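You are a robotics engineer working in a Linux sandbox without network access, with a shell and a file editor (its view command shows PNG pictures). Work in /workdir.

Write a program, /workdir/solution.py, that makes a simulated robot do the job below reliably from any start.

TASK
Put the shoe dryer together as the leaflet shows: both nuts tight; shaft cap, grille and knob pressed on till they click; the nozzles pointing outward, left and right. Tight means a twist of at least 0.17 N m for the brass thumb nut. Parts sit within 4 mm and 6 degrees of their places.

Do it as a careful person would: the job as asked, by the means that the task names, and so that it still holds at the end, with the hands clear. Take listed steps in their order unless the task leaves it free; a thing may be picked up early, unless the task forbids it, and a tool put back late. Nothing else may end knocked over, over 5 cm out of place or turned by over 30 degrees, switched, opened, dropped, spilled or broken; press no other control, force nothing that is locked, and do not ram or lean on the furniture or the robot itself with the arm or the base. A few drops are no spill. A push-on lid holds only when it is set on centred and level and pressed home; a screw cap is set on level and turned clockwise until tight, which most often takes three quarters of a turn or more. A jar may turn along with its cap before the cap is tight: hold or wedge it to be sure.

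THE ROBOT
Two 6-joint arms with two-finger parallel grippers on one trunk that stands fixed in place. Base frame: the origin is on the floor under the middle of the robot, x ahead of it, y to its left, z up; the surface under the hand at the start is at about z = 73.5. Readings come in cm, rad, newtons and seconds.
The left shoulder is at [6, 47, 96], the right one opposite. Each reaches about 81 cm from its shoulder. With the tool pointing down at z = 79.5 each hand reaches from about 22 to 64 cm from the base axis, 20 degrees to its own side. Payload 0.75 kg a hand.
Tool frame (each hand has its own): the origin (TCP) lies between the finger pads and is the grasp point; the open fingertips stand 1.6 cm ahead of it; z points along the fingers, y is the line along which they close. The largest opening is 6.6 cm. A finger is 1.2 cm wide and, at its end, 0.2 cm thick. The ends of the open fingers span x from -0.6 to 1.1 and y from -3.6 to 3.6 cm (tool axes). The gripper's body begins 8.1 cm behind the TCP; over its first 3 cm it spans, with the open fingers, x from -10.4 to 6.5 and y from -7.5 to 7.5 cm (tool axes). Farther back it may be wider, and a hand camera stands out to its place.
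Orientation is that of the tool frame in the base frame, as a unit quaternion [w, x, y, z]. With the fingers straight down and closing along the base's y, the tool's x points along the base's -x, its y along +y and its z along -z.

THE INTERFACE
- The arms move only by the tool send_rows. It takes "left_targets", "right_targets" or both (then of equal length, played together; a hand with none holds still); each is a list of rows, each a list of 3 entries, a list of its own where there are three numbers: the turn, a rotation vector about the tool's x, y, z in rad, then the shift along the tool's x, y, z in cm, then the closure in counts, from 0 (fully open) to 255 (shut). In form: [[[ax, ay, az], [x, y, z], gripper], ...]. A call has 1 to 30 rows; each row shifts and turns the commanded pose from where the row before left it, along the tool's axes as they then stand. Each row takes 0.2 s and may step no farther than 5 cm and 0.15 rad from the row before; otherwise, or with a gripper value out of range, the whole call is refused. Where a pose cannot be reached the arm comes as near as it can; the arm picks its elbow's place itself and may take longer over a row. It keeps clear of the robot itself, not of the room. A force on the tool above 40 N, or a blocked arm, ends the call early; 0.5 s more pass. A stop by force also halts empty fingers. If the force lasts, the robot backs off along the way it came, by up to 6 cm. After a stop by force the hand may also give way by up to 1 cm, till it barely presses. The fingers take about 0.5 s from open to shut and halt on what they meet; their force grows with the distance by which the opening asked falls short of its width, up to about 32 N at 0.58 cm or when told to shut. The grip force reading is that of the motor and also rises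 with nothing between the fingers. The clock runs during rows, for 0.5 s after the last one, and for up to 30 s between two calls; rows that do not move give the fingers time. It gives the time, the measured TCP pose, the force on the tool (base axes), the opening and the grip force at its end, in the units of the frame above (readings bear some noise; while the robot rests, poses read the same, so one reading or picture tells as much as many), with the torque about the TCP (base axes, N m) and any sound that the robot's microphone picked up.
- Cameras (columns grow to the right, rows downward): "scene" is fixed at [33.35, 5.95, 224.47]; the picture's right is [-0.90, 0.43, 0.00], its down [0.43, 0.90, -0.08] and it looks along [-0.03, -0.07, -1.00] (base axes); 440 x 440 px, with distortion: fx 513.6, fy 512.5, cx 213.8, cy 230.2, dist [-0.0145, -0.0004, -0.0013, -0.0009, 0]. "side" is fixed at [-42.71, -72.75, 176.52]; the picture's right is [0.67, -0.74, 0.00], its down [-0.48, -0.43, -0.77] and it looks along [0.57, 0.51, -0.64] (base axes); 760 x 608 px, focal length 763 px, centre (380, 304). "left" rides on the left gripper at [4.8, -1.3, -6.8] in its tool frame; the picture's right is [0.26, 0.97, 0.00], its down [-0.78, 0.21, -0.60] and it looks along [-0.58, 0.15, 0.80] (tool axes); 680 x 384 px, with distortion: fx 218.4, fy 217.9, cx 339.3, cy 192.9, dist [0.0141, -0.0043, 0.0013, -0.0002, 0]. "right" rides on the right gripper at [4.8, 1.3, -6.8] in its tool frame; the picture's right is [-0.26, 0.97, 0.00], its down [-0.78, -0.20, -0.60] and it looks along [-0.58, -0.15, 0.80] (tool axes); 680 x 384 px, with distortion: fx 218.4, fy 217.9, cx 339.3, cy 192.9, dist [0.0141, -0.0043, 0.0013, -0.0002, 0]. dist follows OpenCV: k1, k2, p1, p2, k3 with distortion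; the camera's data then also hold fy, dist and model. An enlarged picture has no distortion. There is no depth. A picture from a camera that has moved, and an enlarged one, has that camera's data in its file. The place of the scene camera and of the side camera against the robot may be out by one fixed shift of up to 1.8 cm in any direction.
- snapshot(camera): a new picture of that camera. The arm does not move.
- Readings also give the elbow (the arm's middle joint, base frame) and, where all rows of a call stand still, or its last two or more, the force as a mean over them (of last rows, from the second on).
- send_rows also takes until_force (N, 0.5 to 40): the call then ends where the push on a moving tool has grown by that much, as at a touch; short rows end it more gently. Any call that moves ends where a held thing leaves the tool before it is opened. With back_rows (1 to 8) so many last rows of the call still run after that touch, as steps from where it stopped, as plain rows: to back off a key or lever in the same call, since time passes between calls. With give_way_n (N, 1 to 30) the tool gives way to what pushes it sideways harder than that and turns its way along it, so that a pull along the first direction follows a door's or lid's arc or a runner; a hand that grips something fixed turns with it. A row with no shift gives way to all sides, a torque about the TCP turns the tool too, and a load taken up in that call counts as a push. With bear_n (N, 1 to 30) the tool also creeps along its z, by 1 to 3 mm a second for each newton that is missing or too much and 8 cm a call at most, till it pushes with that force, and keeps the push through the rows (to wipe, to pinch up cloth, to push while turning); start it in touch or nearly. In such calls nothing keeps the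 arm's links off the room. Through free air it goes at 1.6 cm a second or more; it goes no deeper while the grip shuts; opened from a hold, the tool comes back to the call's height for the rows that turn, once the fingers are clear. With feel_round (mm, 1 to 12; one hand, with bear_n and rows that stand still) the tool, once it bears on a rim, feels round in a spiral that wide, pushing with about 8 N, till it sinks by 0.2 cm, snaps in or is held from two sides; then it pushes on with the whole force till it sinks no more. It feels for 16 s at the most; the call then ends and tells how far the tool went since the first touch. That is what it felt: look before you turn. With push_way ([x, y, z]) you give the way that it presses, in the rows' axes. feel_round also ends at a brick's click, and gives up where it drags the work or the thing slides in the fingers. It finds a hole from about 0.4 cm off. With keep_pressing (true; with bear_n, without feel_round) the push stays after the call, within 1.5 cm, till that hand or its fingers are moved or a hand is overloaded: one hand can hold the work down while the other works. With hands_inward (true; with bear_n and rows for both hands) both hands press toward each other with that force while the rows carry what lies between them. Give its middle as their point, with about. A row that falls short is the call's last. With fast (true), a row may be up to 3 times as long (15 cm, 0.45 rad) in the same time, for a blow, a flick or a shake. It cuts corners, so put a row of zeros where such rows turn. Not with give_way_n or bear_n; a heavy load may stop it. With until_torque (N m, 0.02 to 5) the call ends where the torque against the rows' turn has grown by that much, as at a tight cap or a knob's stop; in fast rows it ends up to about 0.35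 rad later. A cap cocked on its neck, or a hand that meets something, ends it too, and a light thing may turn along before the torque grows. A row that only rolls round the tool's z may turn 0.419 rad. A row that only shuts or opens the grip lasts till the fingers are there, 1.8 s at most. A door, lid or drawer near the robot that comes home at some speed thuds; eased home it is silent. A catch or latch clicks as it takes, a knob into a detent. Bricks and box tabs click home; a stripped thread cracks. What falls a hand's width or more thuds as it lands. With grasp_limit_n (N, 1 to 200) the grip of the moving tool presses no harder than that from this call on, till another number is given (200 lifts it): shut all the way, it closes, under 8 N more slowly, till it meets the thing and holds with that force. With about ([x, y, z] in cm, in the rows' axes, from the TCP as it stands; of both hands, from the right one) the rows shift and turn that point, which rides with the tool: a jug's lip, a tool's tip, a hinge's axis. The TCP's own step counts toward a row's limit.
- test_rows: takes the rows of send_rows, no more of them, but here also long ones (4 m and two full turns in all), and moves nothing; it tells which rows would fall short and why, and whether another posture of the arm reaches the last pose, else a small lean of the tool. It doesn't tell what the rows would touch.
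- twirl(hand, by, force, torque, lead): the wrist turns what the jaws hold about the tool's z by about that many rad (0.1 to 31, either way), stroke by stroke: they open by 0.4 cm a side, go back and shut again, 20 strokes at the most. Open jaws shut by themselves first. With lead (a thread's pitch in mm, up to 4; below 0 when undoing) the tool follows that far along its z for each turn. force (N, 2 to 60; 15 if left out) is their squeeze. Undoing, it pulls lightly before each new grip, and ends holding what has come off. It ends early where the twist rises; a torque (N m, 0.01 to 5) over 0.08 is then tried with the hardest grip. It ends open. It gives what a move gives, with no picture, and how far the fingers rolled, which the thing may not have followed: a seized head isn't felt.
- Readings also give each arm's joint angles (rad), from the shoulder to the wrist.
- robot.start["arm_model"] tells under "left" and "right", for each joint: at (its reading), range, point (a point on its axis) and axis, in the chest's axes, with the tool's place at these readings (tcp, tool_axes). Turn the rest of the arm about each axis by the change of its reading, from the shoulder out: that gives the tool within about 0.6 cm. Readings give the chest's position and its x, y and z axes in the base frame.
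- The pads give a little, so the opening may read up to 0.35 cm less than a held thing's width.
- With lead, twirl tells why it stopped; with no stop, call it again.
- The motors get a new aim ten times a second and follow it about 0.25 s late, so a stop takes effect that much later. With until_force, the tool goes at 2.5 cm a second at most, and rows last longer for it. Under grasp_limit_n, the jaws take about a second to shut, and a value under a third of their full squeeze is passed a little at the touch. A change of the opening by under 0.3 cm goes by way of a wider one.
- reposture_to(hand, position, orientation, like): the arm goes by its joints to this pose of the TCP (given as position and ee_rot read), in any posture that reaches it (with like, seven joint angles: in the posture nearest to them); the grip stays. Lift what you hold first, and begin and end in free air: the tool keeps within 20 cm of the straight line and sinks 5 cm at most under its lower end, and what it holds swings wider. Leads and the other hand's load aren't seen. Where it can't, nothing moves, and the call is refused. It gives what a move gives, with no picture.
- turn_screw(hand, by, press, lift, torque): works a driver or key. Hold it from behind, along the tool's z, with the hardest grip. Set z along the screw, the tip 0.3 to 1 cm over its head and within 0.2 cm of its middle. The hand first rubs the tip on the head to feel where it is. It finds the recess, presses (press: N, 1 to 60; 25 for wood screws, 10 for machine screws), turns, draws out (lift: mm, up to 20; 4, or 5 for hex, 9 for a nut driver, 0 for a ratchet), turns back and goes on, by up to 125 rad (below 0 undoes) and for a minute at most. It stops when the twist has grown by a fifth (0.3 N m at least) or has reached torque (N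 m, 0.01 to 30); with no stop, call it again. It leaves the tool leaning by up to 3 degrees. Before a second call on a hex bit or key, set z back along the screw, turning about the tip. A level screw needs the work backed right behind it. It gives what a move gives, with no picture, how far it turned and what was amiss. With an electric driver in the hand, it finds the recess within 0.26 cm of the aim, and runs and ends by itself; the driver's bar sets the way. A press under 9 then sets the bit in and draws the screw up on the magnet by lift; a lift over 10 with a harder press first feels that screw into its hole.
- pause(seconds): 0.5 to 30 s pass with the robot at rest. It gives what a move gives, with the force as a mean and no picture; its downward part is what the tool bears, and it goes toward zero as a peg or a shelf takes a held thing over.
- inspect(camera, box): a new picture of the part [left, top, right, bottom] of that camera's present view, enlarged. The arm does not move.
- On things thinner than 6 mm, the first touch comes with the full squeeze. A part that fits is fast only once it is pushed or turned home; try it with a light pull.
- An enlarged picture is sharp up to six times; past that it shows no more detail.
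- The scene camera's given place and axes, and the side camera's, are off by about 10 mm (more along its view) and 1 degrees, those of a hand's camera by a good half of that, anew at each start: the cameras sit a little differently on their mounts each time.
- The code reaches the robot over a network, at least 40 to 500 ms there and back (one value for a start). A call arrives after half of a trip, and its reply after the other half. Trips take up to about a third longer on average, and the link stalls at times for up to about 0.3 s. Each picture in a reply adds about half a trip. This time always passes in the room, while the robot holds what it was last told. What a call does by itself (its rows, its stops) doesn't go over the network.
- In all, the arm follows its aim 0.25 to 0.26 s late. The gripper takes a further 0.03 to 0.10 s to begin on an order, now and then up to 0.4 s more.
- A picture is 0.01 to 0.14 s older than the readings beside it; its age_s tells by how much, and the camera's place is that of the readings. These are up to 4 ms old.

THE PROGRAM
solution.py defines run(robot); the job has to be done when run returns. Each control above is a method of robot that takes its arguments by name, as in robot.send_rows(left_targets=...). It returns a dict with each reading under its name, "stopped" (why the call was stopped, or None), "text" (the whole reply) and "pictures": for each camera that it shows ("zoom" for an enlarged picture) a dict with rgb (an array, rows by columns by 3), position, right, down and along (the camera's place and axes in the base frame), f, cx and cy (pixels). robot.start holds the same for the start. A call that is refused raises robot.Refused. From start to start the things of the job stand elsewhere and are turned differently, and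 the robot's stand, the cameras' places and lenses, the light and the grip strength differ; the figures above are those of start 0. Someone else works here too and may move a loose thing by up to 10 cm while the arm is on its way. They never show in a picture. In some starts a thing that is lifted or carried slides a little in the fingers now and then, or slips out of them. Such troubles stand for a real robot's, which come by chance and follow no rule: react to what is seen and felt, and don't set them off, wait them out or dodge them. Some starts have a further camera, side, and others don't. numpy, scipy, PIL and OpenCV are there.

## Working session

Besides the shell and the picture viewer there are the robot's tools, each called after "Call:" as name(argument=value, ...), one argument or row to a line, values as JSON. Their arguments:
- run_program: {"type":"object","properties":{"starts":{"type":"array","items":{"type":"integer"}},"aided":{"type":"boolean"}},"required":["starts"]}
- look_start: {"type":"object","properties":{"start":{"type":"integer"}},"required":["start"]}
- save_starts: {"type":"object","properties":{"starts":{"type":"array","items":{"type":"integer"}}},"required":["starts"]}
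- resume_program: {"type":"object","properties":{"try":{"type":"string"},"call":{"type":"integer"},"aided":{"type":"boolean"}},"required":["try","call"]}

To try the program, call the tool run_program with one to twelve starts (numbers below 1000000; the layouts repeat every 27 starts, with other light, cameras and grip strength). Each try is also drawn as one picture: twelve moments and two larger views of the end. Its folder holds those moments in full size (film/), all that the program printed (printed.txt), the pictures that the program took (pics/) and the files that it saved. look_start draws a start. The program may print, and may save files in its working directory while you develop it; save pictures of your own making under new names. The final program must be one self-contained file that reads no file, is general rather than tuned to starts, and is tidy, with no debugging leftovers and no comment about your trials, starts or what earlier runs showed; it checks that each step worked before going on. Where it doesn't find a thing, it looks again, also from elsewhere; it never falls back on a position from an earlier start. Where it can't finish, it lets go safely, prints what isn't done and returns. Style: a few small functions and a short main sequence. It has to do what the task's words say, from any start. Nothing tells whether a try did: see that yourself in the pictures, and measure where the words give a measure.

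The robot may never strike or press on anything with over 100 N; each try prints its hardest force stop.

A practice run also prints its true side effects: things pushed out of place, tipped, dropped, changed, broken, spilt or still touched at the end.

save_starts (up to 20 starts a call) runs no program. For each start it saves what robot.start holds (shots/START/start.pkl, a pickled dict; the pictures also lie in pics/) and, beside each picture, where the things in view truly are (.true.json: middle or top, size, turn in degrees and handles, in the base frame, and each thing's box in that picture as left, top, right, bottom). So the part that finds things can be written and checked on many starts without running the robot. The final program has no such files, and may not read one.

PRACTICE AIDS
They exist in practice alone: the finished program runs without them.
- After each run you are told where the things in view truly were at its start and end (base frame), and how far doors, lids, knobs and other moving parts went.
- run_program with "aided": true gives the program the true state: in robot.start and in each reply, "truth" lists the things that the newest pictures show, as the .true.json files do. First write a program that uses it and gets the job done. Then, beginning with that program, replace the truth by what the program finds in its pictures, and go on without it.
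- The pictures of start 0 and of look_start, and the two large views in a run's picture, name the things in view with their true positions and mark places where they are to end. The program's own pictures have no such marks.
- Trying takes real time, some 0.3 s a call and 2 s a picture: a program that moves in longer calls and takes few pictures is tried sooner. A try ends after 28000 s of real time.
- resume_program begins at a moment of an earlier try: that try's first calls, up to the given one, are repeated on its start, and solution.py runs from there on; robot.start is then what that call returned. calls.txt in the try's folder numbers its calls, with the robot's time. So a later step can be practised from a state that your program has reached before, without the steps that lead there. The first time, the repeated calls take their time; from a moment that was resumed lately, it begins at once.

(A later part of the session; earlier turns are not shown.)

```bash
cd /workdir && sed -n 468,504p runs/036_start242/log.txt | cut -c1-170; echo ...; sed -n 548,680p runs/036_start242/log.txt | grep -v "^ *\[o\|AUDIT" | cut -c1-170
```

```text
  seat 0.57 135 [-0.02 -0.01  0.  ] load off [ 0.1  -0.77  2.68 -2.08  0.69 -0.11]
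     [o104] c388
  hold 0.71 148 2.3 [ 0.   -0.   -0.    0.06 -0.03 -0.06]
     [o105] c390
  seat 0.5 113 [ 0.06 -0.02 -0.  ] load off [-0.04  0.39  1.95  0.38 -0.43 -0.09]
     [o106] c390
      0 [-0.04  0.39] 1.1 [ 0.5  0.5 -0.2] [-0.38  0.43  0.09] [0. 0.]
      1 [-0.19  0.3 ] 0.61 [-0.2  1.8  1.2] [-0.43  0.3  -0.02] [0. 0.]
      2 [-0.16  0.13] 0.33 [0.9 1.5 0.7] [-0.3   0.2   0.15] [0. 0.]
      3 [-0.08  0.  ] 0.23 [1.5 2.1 0. ] [-0.16  0.13  0.16] [0. 0.]
      4 [ 0.01 -0.03] 0.24 [-0.1  0.4  1.2] [-0.19  0.24  0.17] [0. 0.]
      5 [ 0.02 -0.03] 0.22 [-0.7 -1.4  1. ] [-0.19  0.24  0.17] [0. 0.]
      6 [ 0.04 -0.01] 0.22 [-0.3  0.1  0.8] [-0.3   0.21  0.15] [0. 0.]
      7 [0.04 0.04] 0.18 [0.1 0.9 0.6] [-0.48  0.41  0.12] [0. 0.]
      8 [0.02 0.04] 0.11 [ 0.  -0.4  0.8] [-0.48  0.41  0.12] [0. 0.]
      9 [0.09 0.06] 0.04 [-0.6  0.1  8.4] [-0.61  0.5   0.01] [0. 0.]
      10 [0.12 0.07] 0.03 [1.7 3.3 9.6] [-0.84  0.79  0.09] [-0.04  0.  ]
      11 [0.12 0.07] 0.03 [4.5 5.1 7.3] [-1.13  0.94  0.07] [-0.04 -0.04]
      12 [0.08 0.02] 0.04 [4.8 6.4 8.3] [-1.01  0.86  0.19] [-0.08 -0.04]
      13 [-0.04 -0.11] 0.02 [3.7 3.1 7.5] [-0.71  0.69  0.25] [-0.08 -0.04]
      14 [-0.09 -0.16] 0.02 [1.5 0.8 5.9] [-0.55  0.62  0.16] [-0.12 -0.04]
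      15 [-0.12 -0.19] 0.04 [ 0.7 -1.6  5.2] [-0.52  0.52  0.15] [-0.16 -0.04]
      16 [-0.25 -0.2 ] 0.0 [-2.9 -5.8  3.2] [-0.08  0.27  0.21] [-0.12  0.  ]
      17 [-0.3   0.03] -0.17 [-1.  -4.   1.3] [-0.05  0.16  0.2 ] [-0.12  0.  ]
      18 [-0.3  -0.03] -0.31 [-0.3 -1.7  1. ] [0.17 0.22 0.24] [-0.12  0.  ]
   lower [-0.   -0.    0.54] [-0.3 -1.7  1. ]
   lower [0.02 0.04 0.21] [-1.7 -2.9  0.2]
   lower [0.02 0.05 0.09] [-2.4 -3.3  0.9]
   lower [0.03 0.06 0.08] [-0.2 -1.6  5.5]
  hold 0.63 149 2.3 [ 0.01  0.   -0.03 -0.07  0.7   0.07]
     [o107] c412
   in 0.1 [0.01 0.01 1.  ]
  housing 0.64 293 [ 0.07  0.04 -0.02] [ 0.32 -0.41 -0.05]
     [o108] c416
  track nut 0.66 146 0.66 [-0.09 -0.01  0.12] [-0.05  0.88  0.23]
     [o109] c417
  FINAL nut False [-0.29 -0.01  0.22 -0.67  1.42 -0.  ]
...
TIGHTEN left 9.3 3.9000000000000004 [ 0.07 -0.08 -0.99]
  travel left [45.43  1.48 86.82] risk 1.0 29
  track nut 0.61 142 0.61 [-0.06  0.06  0.3 ] [ 0.06 -0.09 -0.  ]
  track nut 0.62 143 0.62 [-0.09 -0.02 -0.06] [ 0.03 -0.06 -0.03]
   ease 2.6 left 1.16 [ 1.  -0.1 -0.2] stopped in row 4 (left hand): the force 
   ease 1.16 left 0.32 [ 1.1 -1.2  1.1] None
   ease 0.32 left 0.27 [-3.8  3.9 -0.7] stopped in row 1 (left hand): the force 
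  at pick [ 0.05  0.22 -0.15]
   stroke 9.1 twist 0.1 idle 0.01 [-0.7  0.6  4.1] 2.32 None
  track nut 0.56 143 0.56 [ 0.2   0.03 -0.31] [0.01 0.02 0.05]
   nut [ 0.05  0.07 -0.02] tool [ 0.03  0.57 -0.89  0.67 -0.47  0.06]
   stroke 12.9 twist -0.0 idle 0.01 [-2.   1.2  0.9] 2.34 None
  track nut 0.55 143 0.55 [-0.06 -0.08  0.01] [-0.12  0.08 -0.05]
   nut [-0.   -0.01  0.05] tool [ 0.1   0.54 -0.75  1.11  0.03 -0.01]
   stroke 16.7 twist 0.07 idle 0.02 [ 8.8 -9.9  5.1] 2.36 None
  track nut 0.55 142 0.55 [ 0.1   0.06 -0.16] [-0.02 -0.12  0.02]
   nut [ 0.1   0.06 -0.05] tool [-0.03  0.23 -0.34  0.28  0.77  0.49]
   stroke 20.5 twist 0.07 idle 0.04 [-2.3  2.3 -0.4] 2.33 None
  track nut 0.55 143 0.55 [ 0.16 -0.28  0.09] [-0.05  0.07 -0.09]
   nut [ 0.26 -0.22  0.1 ] tool [-0.08  0.28  0.95  0.05 -0.85  0.33]
   stroke 24.3 twist 0.04 idle 0.03 [ 1.9 -2.4  2.5] 2.37 None
  track nut 0.54 143 0.54 [-0.14  0.07 -0.04] [-0.09  0.06 -0.09]
   nut [ 0.12 -0.15  0.12] tool [ 0.24  0.04 -0.4  -0.02  0.56  0.47]
   stroke 28.1 twist -0.01 idle 0.0 [-1.8  2.4  0.2] 2.35 None
  track nut 0.6 143 0.6 [-0.02  0.09 -0.07] [ 0.05  0.1  -0.12]
   nut [ 0.1  -0.07  0.11] tool [-0.02  0.1   0.03  0.57  0.99  0.41]
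   stroke 31.9 twist 0.03 idle -0.01 [ 2.7 -2.8  1.6] 2.41 None
  track nut 0.59 143 0.59 [ 0.09 -0.19 -0.03] [-0.17  0.09  0.04]
   nut [ 0.19 -0.25  0.14] tool [-0.04  0.59 -0.79  0.77  1.13  0.13]
   stroke 35.7 twist 0.01 idle -0.01 [-0.2  1.9  0.2] 1.96 stopped in row 10 (left hand): the held thing left the tool; the comma
  track nut 0.63 143 0.63 [ 0.24 -0.19 -0.02] [ 0.01  0.11 -0.27]
   nut [ 0.42 -0.45  0.14] tool [-0.34  0.4   0.75 -0.41  1.41  0.61]
   stroke 36.7 twist -0.03 idle 0.03 [-2.1  0.9 -2.6] 2.39 stopped in row 28 (left hand): the torque grew by the amount asked; th
    wrench 2.018 twist -0.05 idle 0.03 [ 2.1 -2.5  3. ] 2.35
    wrench 2.1 twist 0.23 idle 0.03 [ 0.  -1.4  6.5] 2.37
    wrench 2.143 twist 0.17 idle 0.03 [-0.9 -2.7  6.1] 2.37
    wrench 2.192 twist 0.25 idle 0.03 [-5.4  3.3  2.3] 2.35
    wrench 2.244 twist 0.26 idle 0.03 [-5.1  3.5  2. ] 2.35
    wrench 2.297 twist 0.23 idle 0.03 [-5.4  4.2  1.1] 2.35
    wrench 2.343 twist 0.24 idle 0.03 [-5.4  3.6  1.6] 2.35
  track nut 0.08 139 0.08 [ 0.19 -0.34 -0.55] [-0.02  0.01  0.03]
  housing 0.23 145 [ 1.06 -3.06  0.34] [-0.25 -0.23 -6.72]
  track nut 0.08 144 0.08 [-0.31 -0.1  -0.19] [ 0.3  -0.27  0.  ]
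Trouble: the nut is not on its stud
  travel left [46.24  5.92 95.08] risk 1.1 33
  housing 0.55 887 [ 1.36 -3.37  0.13] [-0.09  0.24 -5.91]
  track nut 0.78 128 0.78 [ 1.94 -2.92 -0.02] [ 1.48 -0.14  0.  ]
  FINAL nut False [ 0.02  0.4  -0.02  1.48 -0.14 -0.  ]
  travel left [ 24.  66. 106.] risk 0.9 26
  housing 0.54 969 [0.08 0.05 0.  ] [-0.02  0.03 -0.12]
  found nozzle 0.37 [ 41.55 -46.46  79.43] -0.33
TIGHTEN right 10.8 3.9000000000000004 [ 0.07  0.08 -0.99]
  travel right [47.   -2.44 86.37] risk 1.0 28
  track nut 0.7 144 0.7 [ 0.05 -0.03  0.03] [-0.02  0.11  0.  ]
  track nut 0.65 145 0.65 [ 0.   -0.   -0.04] [-0.02 -0.16  0.06]
   ease 1.94 left 0.43 [-0.9 -0.7  1.3] None
   ease 0.43 left 0.48 [-5.2 -5.5 -0.5] None
   ease 0.48 left 0.06 [-2.4 -3.1  0.4] None
  at pick [ 0.01 -0.05 -0.03]
   stroke 40.3 twist 0.02 idle 0.03 [-0.8 -0.5  0. ] 2.38 stopped in row 7 (right hand): the torque grew by the amount asked; th
    wrench -0.425 twist 0.04 idle 0.03 [3.4 3.6 5.5] 2.34
    wrench -0.352 twist 0.33 idle 0.03 [-2.9 -4.5  4.4] 2.35
  track nut 0.67 143 0.67 [-0.02 -0.01  0.07] [-0.13  0.09 -0.07]
   nut [ 0.03 -0.04  0.06] tool [ 0.08  0.12 -0.05  0.22 -0.3  -0.38]
   stroke 41.1 twist -0.06 idle -0.0 [-2.3 -3.2  0.1] 2.45 stopped in row 3 (right hand): the torque grew by the amount asked; th
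    wrench -0.867 twist -0.01 idle -0.0 [2.9 4.4 5.8] 2.45
    wrench -0.782 twist 0.11 idle -0.0 [0.1 0.4 8.1] 2.45
    wrench -0.682 twist 0.16 idle -0.0 [-1.9 -2.9  6.4] 2.41
    wrench -0.63 twist 0.08 idle -0.0 [-4.5 -5.8  2.9] 2.39
    wrench -0.528 twist 0.03 idle -0.0 [-4.5 -4.3 -1. ] 2.36
  track nut 0.67 143 0.67 [-0.13 -0.12  0.01] [-0.17  0.07 -0.02]
   nut [-0.1  -0.16  0.07] tool [ 0.05  0.08 -0.39  0.09  0.15  0.03]
   stroke 41.6 twist 0.04 idle 0.01 [-3.4 -3.1  0.2] 2.09 stopped in row 27 (right hand): the held thing left the tool; the comm
  track nut 0.11 143 0.11 [ 0.14 -0.46 -0.14] [ 0.01  0.03 -0.08]
  housing 0.03 210 [ 0.04  0.07 -0.1 ] [-0.02  0.01  0.04]
  track nut 0.08 144 0.08 [-0.2  -0.34 -0.  ] [ 0.33 -0.1  -0.  ]
Trouble: the nut is not on its stud
  travel right [42.44 -3.14 95.08] risk 0.7 20
  housing 0.1 606 [ 3.34 -2.53 -0.68] [ 0.12  0.34 -8.42]
  track nut 0.71 146 0.71 [ 1.18  1.74 -0.12] [ 0.57  1.96 82.37]
  FINAL nut False [ 1.2   1.75 -0.12 -0.79  1.69  0.  ]
  travel right [ 24. -66. 106.] risk 1.0 30
  housing 0.2 985 [ 5.97  4.15 -0.01] [-0.    0.01  9.7 ]
  found long tube 0.64 [ 60.41 -43.73  73.5 ] 1.0
  found long tube 0.63 [ 46.66 -47.26  73.5 ] 1.0
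  found nozzle 0.7 [ 37.44 -20.42  73.45] 1.0
  found nozzle 0.68 [ 56.98 -28.51  73.46] 1.0
  found nozzle 0.67 [ 51.53 -34.31  73.44] 1.0
  found nozzle 0.36 [ 41.94 -48.6   75.8 ] -0.14
  found short tube 0.61 [37.64 40.81 73.5 ] 1.0
  found short tube 0.6 [ 67.15 -18.99  73.5 ] 1.0
  found grille 0.65 [ 32.11 -44.22  73.5 ] 1.0
  found nut 0.64 [ 34.97 -36.25  73.5 ] 1.0
  found knob 0.63 [ 68.66 -27.33  73.5 ] 1.0
MOVE nut right True 4.6 [48.47 -1.21 82.38] [ 0.08  0.35 -0.93] [47.41 -2.4  80.7 ]
  travel right [48.19 -2.45 86.76] risk 1.3 38
  track nut 0.78 120 0.78 [ 0.44  0.08 -0.11] [ 2.5  -0.99 -0.54]
```

```bash
cd /workdir && rm -f v/a.png; python mm.py 400 4 036_start242:106,107,109,111,112,113,114,115,117,121,122,123 && cat src/e_arm.py
```

```text
# ---------------------------------------------------------------- moving and looking

OPEN = 6.6
STIFFNESS = np.array([300, 320, 170, 65, 65, 65]) * 100
STRIDE = np.array([3.5, 3.5, 4, 4, 4, 5.5]) * DEG


class Trouble(Exception):
    """A step that did not work out; lost is a thing whose place is no longer known."""

    def __init__(self, text, lost=None):
        super().__init__(text)
        self.lost = lost


def closure_for(width):
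    return round(255 * float(np.clip(1 - width / OPEN, 0, 1)))


def steps_between(a, b, size):
    count = max(1, math.ceil(np.max(np.abs(b - a) / size)))
    return [a + (b - a) * k / count for k in range(1, count + 1)]


def line(start, end, spacing):
    step = offset(end, start)
    count = max(1, math.ceil(norm(step[:3]) / spacing), math.ceil(norm(step[3:]) / 0.14))
    return [nudged(start, step * k / count, start[:3, 3]) for k in range(1, count + 1)]


def zoom_box(view, middle, radius):
    """The part of a view that holds a ball, or None where enlarging gains little."""
    half = max(radius * view.f / max(view.local(middle)[2], 1), view.size[1] / 12) * view.size / view.size[1]
    if half[1] > 0.4 * view.size[1]:
        return None
    at = np.clip(view.pixels(middle), half, view.size - 1 - half)
    return [int(v) for v in np.round(np.r_[at - half, at + half])]


class Arm:
    """One arm. Poses given to it and by it are true ones; joint angles are as read."""

    def __init__(self, robot, side, calibration, bench):
        self.robot, self.side, self.calibration, self.bench = robot, side, calibration, bench
        self.chain, self.lens = calibration.chains[side], robot.start["pictures"][side]
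        self.lag, self.stiction = np.zeros(6), np.array([0.13, 1.2, 0.3, 0.15, 0.22, 0.15]) * DEG
        self.closure, self.load, self.held, self.match, self.balks, self.snapped = 0, None, None, 0.0, 0, False
        self.note(robot.start)

    def note(self, reply):
        self.reply = reply
        self.q = self.chain.joints(read_pose(reply, self.side))
        self.width = reply[self.side + "_grip_width"]
        self.force = np.array(reply[self.side + "_contact_force"])
        self.twist = -np.dot(reply[self.side + "_moment"], self.chain.tool(self.q)[:3, 2])
        for sound in re.findall("snap|click|pop", " ".join(re.findall("heard:.*", reply["text"]))):
            self.snapped = sound != "pop"
            self.bench.hear(self.snapped, self.tool()[:3, 3])
        if self.load:
            self.load.T = self.tool() @ self.held

    def calm(self):
        """The upward force that is read now, as far as friction can account for it."""
        return min(self.force[2], 3)

    def tool(self, q=None):
        q = self.q if q is None else q
        return self.chain.tool(q + self.calibration.errors(self.side, q))

    def joints_for(self, T):
        q = self.chain.joints(T)
        return q - self.calibration.errors(self.side, q - self.calibration.errors(self.side, q))

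    def send(self, aims, **options):
        """Send the commanded poses that follow the present one as rows."""
        rows, last = [], self.chain.tool(self.q + self.lag)
        for aim in aims:
            for T in line(last, aim, 4.5):
                step, last = inv(last) @ T, T
                rows.append([turn_of(step[:3, :3]).tolist(), step[:3, 3].tolist(), self.closure])
        for k in range(0, len(rows), 30):
            if self.play_rows(rows[k:k + 30], **options):
                break
        return self.reply["stopped"]

    def play_rows(self, rows, **options):
        self.note(self.robot.send_rows(**{self.side + "_targets": rows}, **options))
        if self.load and self.width < min(0.8 * GRIPS[self.load.kind].width - 0.45, 2.0):
            thing, self.load, self.lag = self.load, None, np.zeros(6)
            raise Trouble(f"the {thing.kind} is not in the fingers", thing)
        return self.reply["stopped"]

    def play(self, q):
        """How far each joint's aim has to lead before friction lets it follow."""
        lever = norm(self.chain.links(q)[1][:2] - self.chain.shoulder[:2])
        return self.stiction * (1, 0.23 + 0.0154 * lever, 1, 1, 1, 1)

    def follow(self, path, **options):
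        """Go through these joint angles, leading each joint by its play."""
        lag, last, run, aims = self.lag, self.q, np.zeros(6), [self.chain.tool(self.q + self.lag)]
        for q in path:
            run, play = np.where(run * (q - last) >= 0, run, 0) + q - last, self.play(q)
            lag = lag.clip(-play, play)
            lag = lag + (np.sign(run) * play - lag) * np.clip(abs(run) / (0.12 * DEG) - 0.3, 0, 1)
            aims.append(self.chain.tool(q + lag))
            last = q
        stopped = self.send(aims[1:], **options)
        if stopped and "row's line" not in self.reply["text"]:
            self.lag = np.zeros(6)
        elif stopped:
            way = unit(aims[-1][:3, 3] - aims[-2][:3, 3])
            here = self.chain.tool(self.q)[:3, 3]
            aim = min(aims[1:], key=lambda T: norm(T[:3, 3] - here))
            self.lag = self.chain.joints(shifted(aim, way * (way @ (here - aim[:3, 3])))) - self.q
        else:
            reversed_ = (abs(run) > 1.5 * DEG) & (self.lag * np.sign(run) < -0.6 * play)
            self.stiction += 0.15 * reversed_ * np.clip((last - self.q) * np.sign(run), -self.stiction, 0.5 * DEG)
            self.lag = np.where(abs(run) > DEG, lag, np.clip(last + lag - self.q, -play, play))
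        return stopped

    def lead(self, change):
        """Change the joints' aims by this much."""
        aim = self.q + self.lag + change
        self.lag = np.zeros(6) if self.send([self.chain.tool(aim)]) else aim - self.q

    def nudge(self, step, pivot):
        self.lead(self.joints_for(nudged(self.tool(), step, pivot)) - self.joints_for(self.tool()))

    def bear(self, force, point):
        """One step toward bearing on a point of the tool with this force and no other."""
        self.lead(0.7 * self.chain.levers(self.q, point) @ (self.force - force) / STIFFNESS)

    def relax(self):
        self.lead(-self.lag)

    def glide(self, T, spacing=2.0, **options):
        return self.follow([self.joints_for(P) for P in line(self.tool(), T, spacing)], **options)

    def swing(self, T):
        return self.follow(steps_between(self.q, self.joints_for(T), STRIDE))

    def pivoted(self, q, point, place):
        """These joint angles, with the wrist bent to bring a point of the tool over a place."""
        levers = self.chain.levers(q, point)[3:5, :2]
        return q + np.r_[0, 0, 0, np.linalg.solve(levers.T, (place - carry(self.tool(q), point))[:2]), 0]

    def sweep(self, spin, point, place, **options):
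        """Turn the last joint to this angle while the wrist keeps a point of the tool over a place."""
        path = steps_between(self.q, np.r_[self.q[:5], spin], 0.131)
        return self.follow([self.pivoted(q, point, place) for q in path], **options)

    def ease(self, T, force):
        """Go straight to T unless something holds the tool back; tell how far is left."""
        for _ in range(4):
            before = norm((T - self.tool())[:3, 3])
            stopped = self.glide(T, 0.5, until_force=force)
            left = norm((T - self.tool())[:3, 3])
            print("   ease", round(before, 2), "left", round(left, 2), self.force, str(stopped)[:40])  #dbg
            if left < 0.2 or stopped and before - left < 0.25:
                break
        return left

    def grip(self, width):
        self.closure = closure_for(width)
        self.play_rows([[[0, 0, 0], [0, 0, 0], self.closure]] * 2)

    def hulls(self, q):
        """Solids that stand for the hand and the arm."""
        elbow, wrist, tool = self.chain.links(q)
        hulls = [hull.moved(tool) for hull in finger_hulls(self.width, 0.5) + PALM_HULLS]
        for a, b in ((self.chain.shoulder, elbow), (elbow, wrist)):
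            hulls += rod(5, -4, norm(b - a) + 4).moved(pose(a, between(UP, b - a))).hulls
        return hulls

    def camera(self):
        return self.calibration.camera(self.side, self.q)

    def look(self, middle=None, radius=None, kind=View):
        """The hand camera's whole view, or the enlarged part round a ball."""
        height, width = self.lens["rgb"].shape[:2]
        box = None if middle is None else zoom_box(Lens(self.lens, self.camera()), middle, radius)
        picture = self.robot.inspect(camera=self.side, box=box or [0, 0, width, height])["pictures"]["zoom"]
        fingers = finger_hulls(self.width + 0.3 * bool(self.load), 0.1)
        return kind(picture, self.camera(), [hull.moved(self.tool()) for hull in fingers])

    def find_fingers(self):
        """Measure how the camera sits on the hand."""
        for radius, reach, depths in ((99, 1.5, np.arange(-5, 6) * 0.5), (3.5, 0.2, [0])):
            shape, tool = finger_edges(self.width), self.tool()
            view = self.look(carry(tool, (0, 0, 1)), radius)
            view.blockers = []
            fits = [locate(shape, [view], shifted(tool, d * view.camera[:3, 2]), doubt(0.6, 0.8), reach) for d in depths]
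            fit = refine(shape, [view], max(fits, key=lambda f: f.score).T, tool, doubt(0.6, 0.8))
            print(self.side, "fingers", round(fit.score, 2), offset(fit.T, tool, (0, 0, 1.6))[:3])  #dbg
            if fit.score < 0.66:
                return False
            self.calibration.see_fingers(self.side, view, fit)
        return True
```

View /workdir/v/a.png

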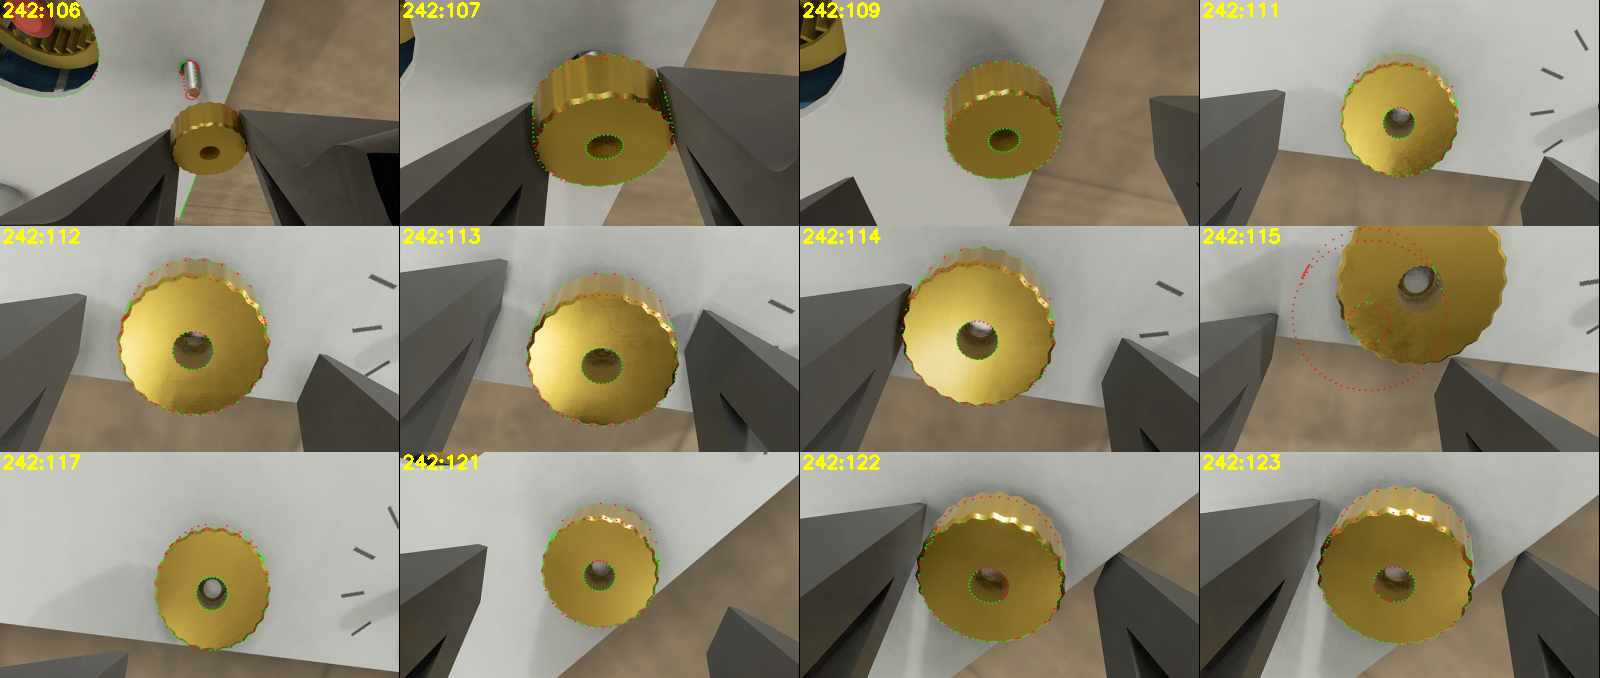

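```bash
cd /workdir && cat q2.py; python - <<'E'
import glob,re,numpy as np
for d in sorted(glob.glob('runs/03[346]_start*')):
    L=open(d+'/log.txt').read()
    for seg in L.split('TIGHTEN')[1:]:
        seg=seg.split('TIGHT ')[0]
        z=[list(map(float,m.split())) for m in re.findall(r'tool \[([^\]]*)\]',seg)]
        if not z: continue
        z=np.array(z)
        print(d[5:],seg.split('\n')[0][:12],'z',' '.join('%.1f'%v for v in z[:,2]))
E
```

```text
import re,glob,sys,numpy as np
for f in sorted(glob.glob('runs/%s/log.txt'%sys.argv[1])):
    L=open(f).read(); print('==',f)
    for b in re.findall(r'(?s)TIGHTEN.*?(?:TIGHT \d.*?\n|Trouble.*?\n)',L):
        out=[]
        for s in b.split('   stroke ')[1:]:
            tw=[(float(a),float(t),float(i)) for a,t,i in re.findall(r'wrench (\S+) twist (\S+) idle (\S+)',s)]
            w=float(re.search(r'\] (\S+)',s)[1])
            out.append('E' if w<2.2 else '.' if not tw else '%d/%d'%(100*max(t-max(i,.02) for a,t,i in tw),len(tw)))
        print(b.splitlines()[0][8:22],' '.join(out),'|',b.splitlines()[-1][:50])
033_start106  right 3.5 3 z -0.4 -0.6 0.3 -0.4 0.4 0.1 -0.3 0.3 -0.3 0.1 0.2 0.3 0.3 0.1 0.2 0.2 0.1 0.2 0.3 0.3
033_start106  right 4.3 3 z -0.6 0.0 0.1 0.1 0.1 0.1 -0.1 -0.2 -0.1 -0.1 -0.1 -0.2 -0.3 -0.2 -0.2 -0.2 -0.3 -0.3 -0.2 -0.1
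033_start106  right 3.7 3 z 0.1 0.1 0.0 -0.0 0.1 0.0 0.1 0.1 -0.1 0.1 0.1 0.1 0.0 -0.0 -0.0 0.0 0.1 0.1 0.0 -0.0 0.2 0.2 0.2 0.1
033_start106  right 3.7 3 z -0.0 -0.0 0.0 0.1 -0.2 -0.0 -0.1 -0.2 -0.1 -0.2 -0.2 -0.3 -0.3 -0.3 -0.3 -0.2 -0.3 -0.3 -0.3 -0.3 -0.3 -0.3 -0.3 -0.3
033_start106  right 4.2 2 z -0.1 -0.1 -0.1 0.0 0.0 -0.0 -0.0 -0.1 -0.0 -0.0 0.0 0.1 0.0 0.1 0.1 0.0 0.0 0.0 0.0 -0.0 -0.0 -0.1 -0.1 -0.0 -0.0 -0.1 -0.5 -0.3 -0.2 -0.2
033_start106  right 4.7 2 z 0.1 0.1 0.1 0.1 0.2 0.2 0.2
033_start106  right 2.7 3 z -0.1 -0.3 -0.4 -0.1 0.2 0.2 0.3 -0.1 -0.0 0.1 0.0 0.1 0.1
033_start81  right 2.7 3 z -0.3 0.1 0.4 -0.4 0.0 0.3 0.5 -0.5 0.5 -0.3 -0.3 -0.4 -0.1 -0.1
033_start81  right 2.7 3 z -0.2 -0.4 0.1 0.4 -0.2 -0.3 -0.4 0.1 0.3 0.5 0.1 0.1 0.1 0.1 0.1 0.1 0.1
033_start83  left 2.7 3. z -0.4 0.2 0.5 -0.1 -0.1 -0.2 -0.4 0.2 0.5 -0.1 -0.1 -0.2 -0.2 -0.3 0.2 0.2 0.1 0.1 0.1 0.2
033_start83  left 2.7 3. z -0.0 0.0 0.0 -0.0 -0.1 -0.1 -0.1 -0.1 -0.1 -0.1 -0.1 -0.1 -0.1 -0.1 -0.1 -0.1 -0.1 -0.2 -0.1 -0.1
033_start83  left 3.0 3. z 1.0 -0.1 -0.1 -0.1 -0.2 -0.3 -0.2 -0.2 -0.2 -0.3 -0.3 -0.2 -0.3 -0.3 -0.3 -0.1 -0.1 -0.1 -0.1 -0.1
033_start83  left 3.2 3. z 0.5 -0.6 0.3 0.3 0.2 -0.1 -0.1 -0.2 -0.2 -0.2 -0.2 -0.3 -0.2 -0.2 -0.1 -0.2 -0.3 -0.3 -0.4 0.1 0.1 0.1 0.1 0.0
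033_start83  left 3.6 3. z 1.4 -0.2 -0.2 -0.3 -0.3 -0.3 -0.5 -0.0 0.0 -0.1 -0.1 -0.1 -0.1 -0.2 -0.3 -0.3 0.0 0.1 0.1 0.1 -0.5 0.5 -0.5 0.3
033_start83  left 4.2 2. z 0.5 0.0 0.0 0.3 0.3 0.5 0.2 0.1 -0.0 -0.1 -0.1 0.0 -0.1 -0.2 -0.3 -0.0 -0.0 0.0 -0.1 0.0 -0.1 -0.2 -0.2 -0.1 -0.1 -0.0 -0.0 -0.2 0.0 -0.0
033_start83  left 4.5 2. z -0.1 -0.1 -0.1 -0.2 -0.3 -0.3 -0.2 -0.3 -0.2 -0.3 -0.2 -0.3 -0.4 -0.4 -0.1 -0.1 -0.1 -0.1 -0.1 -0.2 -0.3 -0.3 -0.3 -0.2 -0.1 -0.2 -0.1 -0.1 -0.1 -0.1
033_start83  left 5.3 2. z -0.1 -0.1 -0.1 -0.0 -0.1 -0.1 -0.1 -0.2 -0.3 -0.1 -0.2 -0.3 -0.2 -0.2 -0.2 -0.1 -0.2 -0.3 -0.2 -0.2 -0.2 -0.2 -0.3 -0.3 -0.3 -0.3 0.1 0.1 0.1 0.1
033_start83  left 6.2 2. z 0.5
033_start83  left 2.7 3. z -0.3 0.2 0.5 0.4 0.1 0.2 0.4 -0.0 0.2 0.4 -0.3 -0.3 -0.2 -0.2 -0.2 -0.1 -0.1 -0.1 -0.1 -0.2
033_start83  left 2.7 3. z 0.1 0.1 0.0 -0.0 0.0 -0.1 -0.0 -0.0 -0.1 -0.1 -0.1 -0.1 -0.1 -0.1 -0.1 -0.1 -0.1 -0.1 -0.1 -0.2
033_start83  left 3.0 3. z -0.1 -0.1 -0.1 -0.2 -0.2 -0.1 -0.2 -0.2 -0.2 -0.2 -0.2 -0.2 -0.2
033_start86  right 3.0 3 z 1.2 -0.0 0.7 -0.1 -0.4 0.6 -0.1 -0.3 -0.5 0.6 0.2 0.1 0.1 0.1 0.1 -0.1 -0.1 -0.1
033_start86  right 2.7 3 z -0.5 0.7 -0.3 -0.4 0.3 0.5 -0.2 0.1 0.3 0.5 -0.4 0.2 0.2 0.2 0.2 0.2 0.2 0.2 0.1 0.1
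033_start86  right 2.7 3 z 0.1
033_start88  left 2.7 3. z -0.2 -0.5 0.2 0.3 0.7 0.2 0.1 0.4 0.7 -0.5 -0.0 0.1 -0.1 -0.1 -0.2 -0.3 -0.3 0.0 -0.1 -0.3
033_start88  left 2.8 3. z -0.0 -0.1 -0.1
033_start88  left 2.7 3. z -0.5 0.6 -0.3 -0.6 0.4 -0.2 -0.3 -0.3 -0.3 -0.4 -0.3 -0.3 -0.4 -0.1 -0.1 -0.1 -0.1 -0.0
033_start91  left 2.8 3. z -0.3 -0.6 0.7 -0.3 0.2 0.5 -0.3 -0.4 0.4 -0.5 0.1
033_start91  left 2.7 3. z 0.3 0.3 0.3 0.3 0.2 0.3 0.3 0.3 0.3 0.2 0.2 0.2
033_start94  left 2.7 3. z -0.4 0.6 0.1 -0.1 -0.2 -0.3 -0.4 -0.3 -0.3 -0.5 -0.1 -0.1 -0.1 -0.1
033_start94  left 2.7 3. z -0.5 0.1 0.2 0.3 0.4 0.0 -0.1 -0.2 -0.3 -0.4 -0.0 -0.1 0.1 -0.1 0.2 -0.3 -0.2 -0.3
033_start95  right 2.7 3 z -0.2 -0.4 0.5 -0.1 -0.2 -0.3 -0.3 0.3 0.7 -0.3 -0.4 -0.4 -0.1 -0.1 -0.1 -0.1 -0.1 -0.1 -0.1 -0.2
033_start95  right 2.7 3 z -0.0 -0.1 -0.1 -0.1 -0.1 -0.1 -0.2 -0.2 -0.1 -0.1 -0.1 -0.1 -0.1 -0.2 -0.0 -0.0 -0.0 -0.0 -0.1 -0.1
033_start95  right 3.0 3 z -0.2 -0.2 -0.2 -0.0 0.0 0.0 0.0 -0.0 -0.0 0.0 0.0 0.0 0.0 0.1 0.0 0.0 0.0 0.0 -0.0 -0.0
033_start95  right 3.2 3 z -0.0 -0.1 -0.1 -0.0 -0.1 -0.1 -0.1 -0.1 -0.1 -0.1 -0.1 -0.1 -0.1 -0.1 -0.1 -0.1 -0.1 0.0 0.0 0.0 0.0 0.0 0.0 -0.0
033_start95  right 3.5 3 z 0.2 0.1 0.1 0.1 0.1 0.1 0.1 0.1 0.1 0.1 0.1 0.1 0.0 0.1 0.0 0.0 0.1 0.0 -0.0 0.0 0.0 -0.0 -0.0 0.0
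033_start95  right 4.1 2 z 0.1
033_start95  right 4.5 2 z -0.1 -0.1 -0.1 -0.1 -0.1 -0.1 -0.2 -0.2 -0.1 -0.1 -0.1 -0.0 -0.0 -0.0 -0.0 -0.1 -0.1 -0.1 -0.1 -0.1 -0.1 -0.1 -0.1 -0.1 -0.1 -0.1 -0.1 -0.1 -0.1 -0.1
033_start95  right 5.3 2 z 0.1 0.1 0.1 0.2
033_start95  right 2.7 3 z 0.3 0.4 0.0 0.0 0.0 0.0 0.0 -0.0 -0.0 -0.0 -0.1 -0.2 -0.2 -0.1 -0.2 -0.2 -0.2 -0.2 -0.2 -0.2
033_start95  right 2.7 3 z 0.2 0.2 0.2 0.2 0.2 0.2 0.2 0.2 0.2 0.2 0.2 0.2 0.2 0.2 0.2 0.3
033_start97  left 2.7 3. z -0.2 -0.4 0.4 -0.2 -0.4 0.0 -0.0 -0.0 -0.1 -0.1 -0.1 -0.1
033_start97  left 2.7 3. z -0.1 -0.4 -0.6 0.4 0.1 -0.1 -0.2 -0.2 -0.3 -0.3 -0.3 -0.3 -0.3 -0.3 -0.3 -0.2 -0.3 -0.2 -0.3 -0.2
033_start97  left 2.7 3. z -0.0 -0.0 -0.0 -0.1 -0.1 -0.1 -0.1 -0.1 -0.1 -0.1 -0.2 -0.2 -0.3 -0.3 -0.3
033_start98  left 2.7 3. z -0.2 -0.5 0.7 -0.2 -0.5 0.5 -0.3 -0.4 -0.2 -0.3 -0.4 -0.0 -0.0 -0.0 0.1 0.0 -0.0 0.0 -0.0
033_start98  left 2.7 3. z -0.5 0.3 0.6 -0.3 -0.5 0.2 0.6 -0.1 -0.4 0.4 -0.1 -0.1 -0.1 -0.1 -0.1 -0.1 -0.1 -0.1 -0.1 -0.1
033_start98  left 2.7 3. z 0.1 0.1 -0.0
034_start103  right 2.8 3 z -0.7 0.3 0.6 0.2 0.7 -0.2 -0.4 0.5 -0.1 -0.6 0.0
034_start163  right 2.7 3 z -0.3 0.3 -0.3 0.1 0.3 0.6 -0.0 0.6 -0.1 -0.2 -0.2
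034_start163  right 2.7 3 z 0.9 -0.6 0.3 0.6 -0.2 -0.4 -0.4 0.2 0.2 0.4 -0.2 -0.2
034_start165  left 3.5 3. z 0.6 0.6 0.2 0.2 -0.0 0.3 0.0 0.0 0.2 0.1
034_start165  left 6.5 3. z 0.6 -0.3
034_start165  left 6.1 3. z 0.7 0.4 0.8 -0.4 0.5 -0.1 -0.1 -0.1 -0.1 -0.1
034_start166  right 2.7 3 z -0.6 -0.0 0.3 0.3 -0.1 -0.5 0.9 -0.7 0.5 -0.5 0.4
034_start166  right 2.7 3 z -0.4 -0.1 -0.3 0.6 0.0 -0.1 -0.2 -0.3 -0.5 0.7 0.2
034_start170  right 2.8 3 z -0.3 -0.6 0.4 0.4 -0.4 0.5 -0.6 0.5 -0.3 -0.5 0.3
034_start170  right 2.7 3 z -0.3 -0.5 0.2 0.6 0.0 0.3 0.5 -0.6 -0.0 0.2 0.2
034_start171  left 4.6 3. z 0.0 -0.0 -0.0 -0.3 -0.1 -0.1 -0.5 0.7 -0.0 0.0 -0.2
034_start171  left 2.7 3. z 0.6 -0.3 -0.5 0.5 -0.2 -0.6 0.5 -0.4 0.5 -0.6 0.2
034_start173  right 3.0 3 z 1.1 -0.7 0.6 -0.6 -0.0 0.2 -0.5 0.6 -0.4 0.5 -0.1
034_start173  right 2.7 3 z -0.2 -0.4 0.7 -0.5 0.2 0.6 -0.7 0.1 0.2 0.4 -0.6
034_start181  left 3.5 3. z -0.5 0.2 0.5 -0.2 -0.4 -0.2 0.3 0.4 -0.6 -0.7
034_start181  left 4.8 3. z 0.4
034_start181  left 2.7 3. z -0.3 -0.5 0.5 0.1 -0.0 -0.1 -0.2 0.5 0.0 -0.0
034_start186  right 2.7 3 z -0.5 0.4 -0.2 0.4 -0.7 0.4 -0.3 -0.6 0.2 0.5 -0.2
034_start186  right 2.7 3 z -0.4 -0.5 0.4 -0.4 0.2 0.5 -0.3 0.4 -0.4 0.8 -0.0
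034_start188  left 7.5 3. z 0.8 -0.5 0.2 0.4 -0.3 0.7 -0.2 -0.5 0.2 0.6 0.1
034_start188  right 2.7 3 z 0.6 -0.6 0.4 -0.6 0.7 -0.4 0.4 -0.5 0.2 0.4 -0.2
034_start99  left 6.1 3. z 0.5 -0.1 -0.2 -0.1 -0.0 0.1 -0.1 0.0 0.4 -0.4 -0.2
034_start99  left 2.9 3. z -0.2 -0.2 -0.2 -0.3 -0.4 -0.4 0.1 0.4 -0.1 -0.1 -0.2
036_start103  right 2.9 3 z -0.6 0.5 -0.7 0.9 -0.5 0.5 -0.5 0.3 -0.1 -0.2 -0.3
036_start103  right 5.1 3 z -0.1
036_start103  right 2.7 3 z -0.3 0.2 0.5 -0.6 0.4 -0.2 -0.3 -0.3 -0.4 0.1 0.2
036_start182  left 5.5 3. z -0.5 0.5 -0.4 0.3 0.4 -0.2 -0.5 0.4 0.9 -0.5 -0.1
036_start182  left 2.7 3. z -0.4 -0.5 0.1 0.3 0.5 -0.5 0.1 0.3 0.5 -0.2 -0.2
036_start194  right 3.5 3 z -0.6 0.5 -0.1 -0.2 -0.3 -0.5 0.5 -0.1 -0.3 -0.3
036_start194  right 3.3 3 z -0.2 -0.4 -0.5 0.0 0.3 0.5 -0.1 0.0 0.3 -0.2 -0.2 0.3 0.6 -0.1 -0.1 -0.1
036_start217  right 3.0 3 z 0.6 -0.5 0.8 -0.4 0.5 -0.2 -0.5 0.3 -0.6 0.8 -0.0
036_start217  right 2.7 3 z -0.6 0.2 0.4 -0.5 0.3 0.6 -0.3 -0.0 0.2 0.4 -0.2
036_start219  left 3.6 3. z 0.6 -0.6 1.1 -0.6 -0.1 0.6 -0.6 0.1
036_start219  left 4.7 3. z 1.2 -0.6 -0.2
036_start219  left 2.7 3. z -0.5 0.7 -0.5 0.5 -0.1 0.4 -0.5 0.4 -0.6 0.6 -0.6 0.2 0.7 1.1 -0.1
036_start225  right 2.7 3 z 0.4 0.4 -0.5 0.3 0.4 0.1 0.4 -0.5 0.6 -0.1 -0.1
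036_start225  left 2.7 3. z -0.6 0.5 -0.6 0.1 0.5 -0.1 -0.2 -0.3 -0.3 -0.4 0.1
036_start229  left 2.7 3. z -0.2 -0.5 0.3 0.1 -0.1 -0.2 -0.2 -0.3 -0.4 -0.1 -0.1
036_start229  left 2.7 3. z -0.2 0.1 0.2 0.3 0.4 0.3 0.4 -0.0 -0.1 -0.2 -0.2
036_start230  right 2.7 3 z -0.1 0.1 0.5 -0.2 -0.0 0.1 0.2 0.2 0.3 -0.5 -0.2
036_start230  right 2.9 3 z -0.3 -0.4 0.4 -0.5 0.5 -0.1 -0.2 -0.3 -0.3 0.1 0.2 0.1 -0.2
036_start232  left 2.9 3. z -0.6 -0.1 0.0 -0.1 -0.0 -0.0 -0.5 0.6 -0.4 -0.5 -0.1
036_start232  left 2.7 3. z -0.2 0.2 0.4 -0.2 -0.4 -0.5 0.4 -0.1 -0.3 0.1 0.2
036_start235  left 3.3 3. z -0.3 0.6 -0.5 0.7 -0.2 -0.4 0.6 -0.5 -0.4 1.0 -0.3
036_start235  left 2.7 3. z -0.6 0.6 -0.2 -0.3 -0.4 0.3 -0.1 -0.3 -0.5 0.1 0.1
036_start241  right 5.6 3 z -0.6 0.4 0.5 -0.3 -0.5 0.6 -0.5 0.7 -0.6 0.7 -0.3
036_start241  right 2.7 3 z 0.9 -0.4 -0.5 0.5 -0.4 0.4 -0.6 0.4 0.2 0.4 -0.6 0.1
036_start242  left 7.1 3. z 1.3 -0.5 0.3
036_start242  left 9.3 3. z -0.9 -0.8 -0.3 0.9 -0.4 0.0 -0.8 0.8
036_start242  right 10.8  z -0.1 -0.4
```

```bash
cd /workdir && grep -n "Trouble\|^MOVE\|TIGHTEN\|SITE\|risk [0-9][0-9]\|risk [3-9]\." runs/036_start217/log.txt | cut -c1-150 | head -70; tail -5 runs/036_start217/printed.txt | cut -c1-300; ls runs/036_start217/film
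```

```text
44:SITE [50.5  -8.94 73.7 ] [40.5  -6.94 73.7 ]
45:MOVE nut left False 4.1 [32.56  6.61 75.45] [-0. -0. -1.] [36.1 21.9 73.5]
66:MOVE pot right False 4.6 [35.96 -0.63 77.  ] [ 0. -0. -1.] [ 58.5 -53.3  73.5]
94:MOVE fan right False 5.9 [35.58 -9.19 75.4 ] [ 0. -0. -1.] [ 60.1 -43.7  73.5]
118:MOVE nozzle right False 14.9 [ 31.38 -20.3   76.46] [-0.15 -0.49 -0.86] [ 68.1 -53.3  73.5]
160:MOVE fan right True 2.9 [ 60.29 -42.94  75.45] [ 0.12  0.03 -0.99] [41.19 -7.33 75.5 ]
213:MOVE cap right True 2.8 [29.42 -2.64 75.4 ] [-0.  0. -1.] [41.14 -7.37 77.7 ]
255:MOVE filter left True 17.6 [34.45 31.14 79.07] [ 0.25 -0.07 -0.97] [41.52 -3.19 74.3 ]
317:MOVE filter right True 7.2 [41.61 -3.2  79.27] [ 0.26 -0.02 -0.97] [ 40.76 -11.56  74.3 ]
508:Trouble: the filter does not go in
523:MOVE filter right True 4.6 [ 60.32 -43.53  79.01] [ 0.19  0.19 -0.96] [ 40.71 -11.55  74.3 ]
537:Trouble: the filter is not in the fingers
551:MOVE filter right True 5.3 [ 52.29 -23.37  79.08] [ 0.17 -0.34 -0.93] [ 40.73 -11.53  74.3 ]
600:MOVE filter left True 11.2 [35.64 35.37 79.07] [ 0.25 -0.07 -0.97] [41.4  -3.25 74.3 ]
657:MOVE pot left True 2.2 [35.02 12.82 77.04] [-0.04 -0.12 -0.99] [41.83  1.65 74.3 ]
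707:MOVE pot right True 1.6 [ 59.05 -53.14  77.02] [ 0.01  0.01 -1.  ] [ 40.36 -16.68  74.3 ]
758:MOVE lid left True 0.8 [46.99 32.2  75.8 ] [ 0. -0. -1.] [41.15 -7.48 79.7 ]
807:MOVE nut right True 1.8 [ 33.81 -34.47  75.45] [ 0. -0. -1.] [46.72 -7.92 80.7 ]
857:TIGHTEN right 3.0 3.9000000000000012 [ 0.  0. -1.]
924:MOVE nut left True 3.3 [35.94 22.08 75.59] [ 0.36  0.08 -0.93] [36.24 -7.3  80.7 ]
982:TIGHTEN right 2.7 3.9000000000000012 [ 0.  0. -1.]
1048:MOVE grille right True 0.8 [ 39.68 -50.62  75.7 ] [ 0. -0. -1.] [41.93 -7.48 79.82]
1085:MOVE knob left True 4.1 [47.2  54.39 75.76] [-0.05 -0.5  -0.87] [ 36.29 -12.15  80.1 ]
1090:Trouble: the knob is not where it was
1096:MOVE knob right True 3.5 [ 57.9  -31.83  75.5 ] [ 0.24 -0.11 -0.97] [ 36.29 -12.15  80.1 ]
1135:MOVE long tube right True 3.2 [ 63.58 -35.91  84.13] [ 0.46 -0.2  -0.87] [46.87  2.35 80.1 ]
1186:MOVE short tube right True 3.0 [ 65.06 -23.76  79.8 ] [ 0.37  0.08 -0.93] [38.9   3.14 80.1 ]
1232:MOVE long tube right True 3.8 [ 70.89 -29.23  85.35] [ 0.49  0.35 -0.8 ] [ 45.05 -17.84  80.1 ]
1281:MOVE short tube right True 4.5 [ 73.71 -45.66  79.81] [ 0.59 -0.13 -0.8 ] [ 37.1  -17.13  80.1 ]
1334:MOVE nozzle right True 4.8 [ 68.46 -53.01  75.91] [ 0.48 -0.12 -0.87] [46.89  2.44 92.1 ]
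1388:MOVE nozzle right True 5.9 [ 40.75 -37.72  76.84] [ 0.02  0.38 -0.92] [38.92  3.15 86.1 ]
1436:MOVE nozzle right True 2.6 [ 47.84 -39.12  77.51] [ 0.   -0.03 -1.  ] [ 45.09 -17.88  92.1 ]
1499:MOVE nozzle right True 6.2 [ 45.71 -63.56  75.83] [-0.49 -0.29 -0.82] [ 37.12 -17.17  86.1 ]
00_0s.png
01_58s.png
02_135s.png
03_218s.png
04_345s.png
05_530s.png
06_726s.png
07_989s.png
08_1238s.png
09_1536s.png
10_1799s.png
11_2129s.png
```

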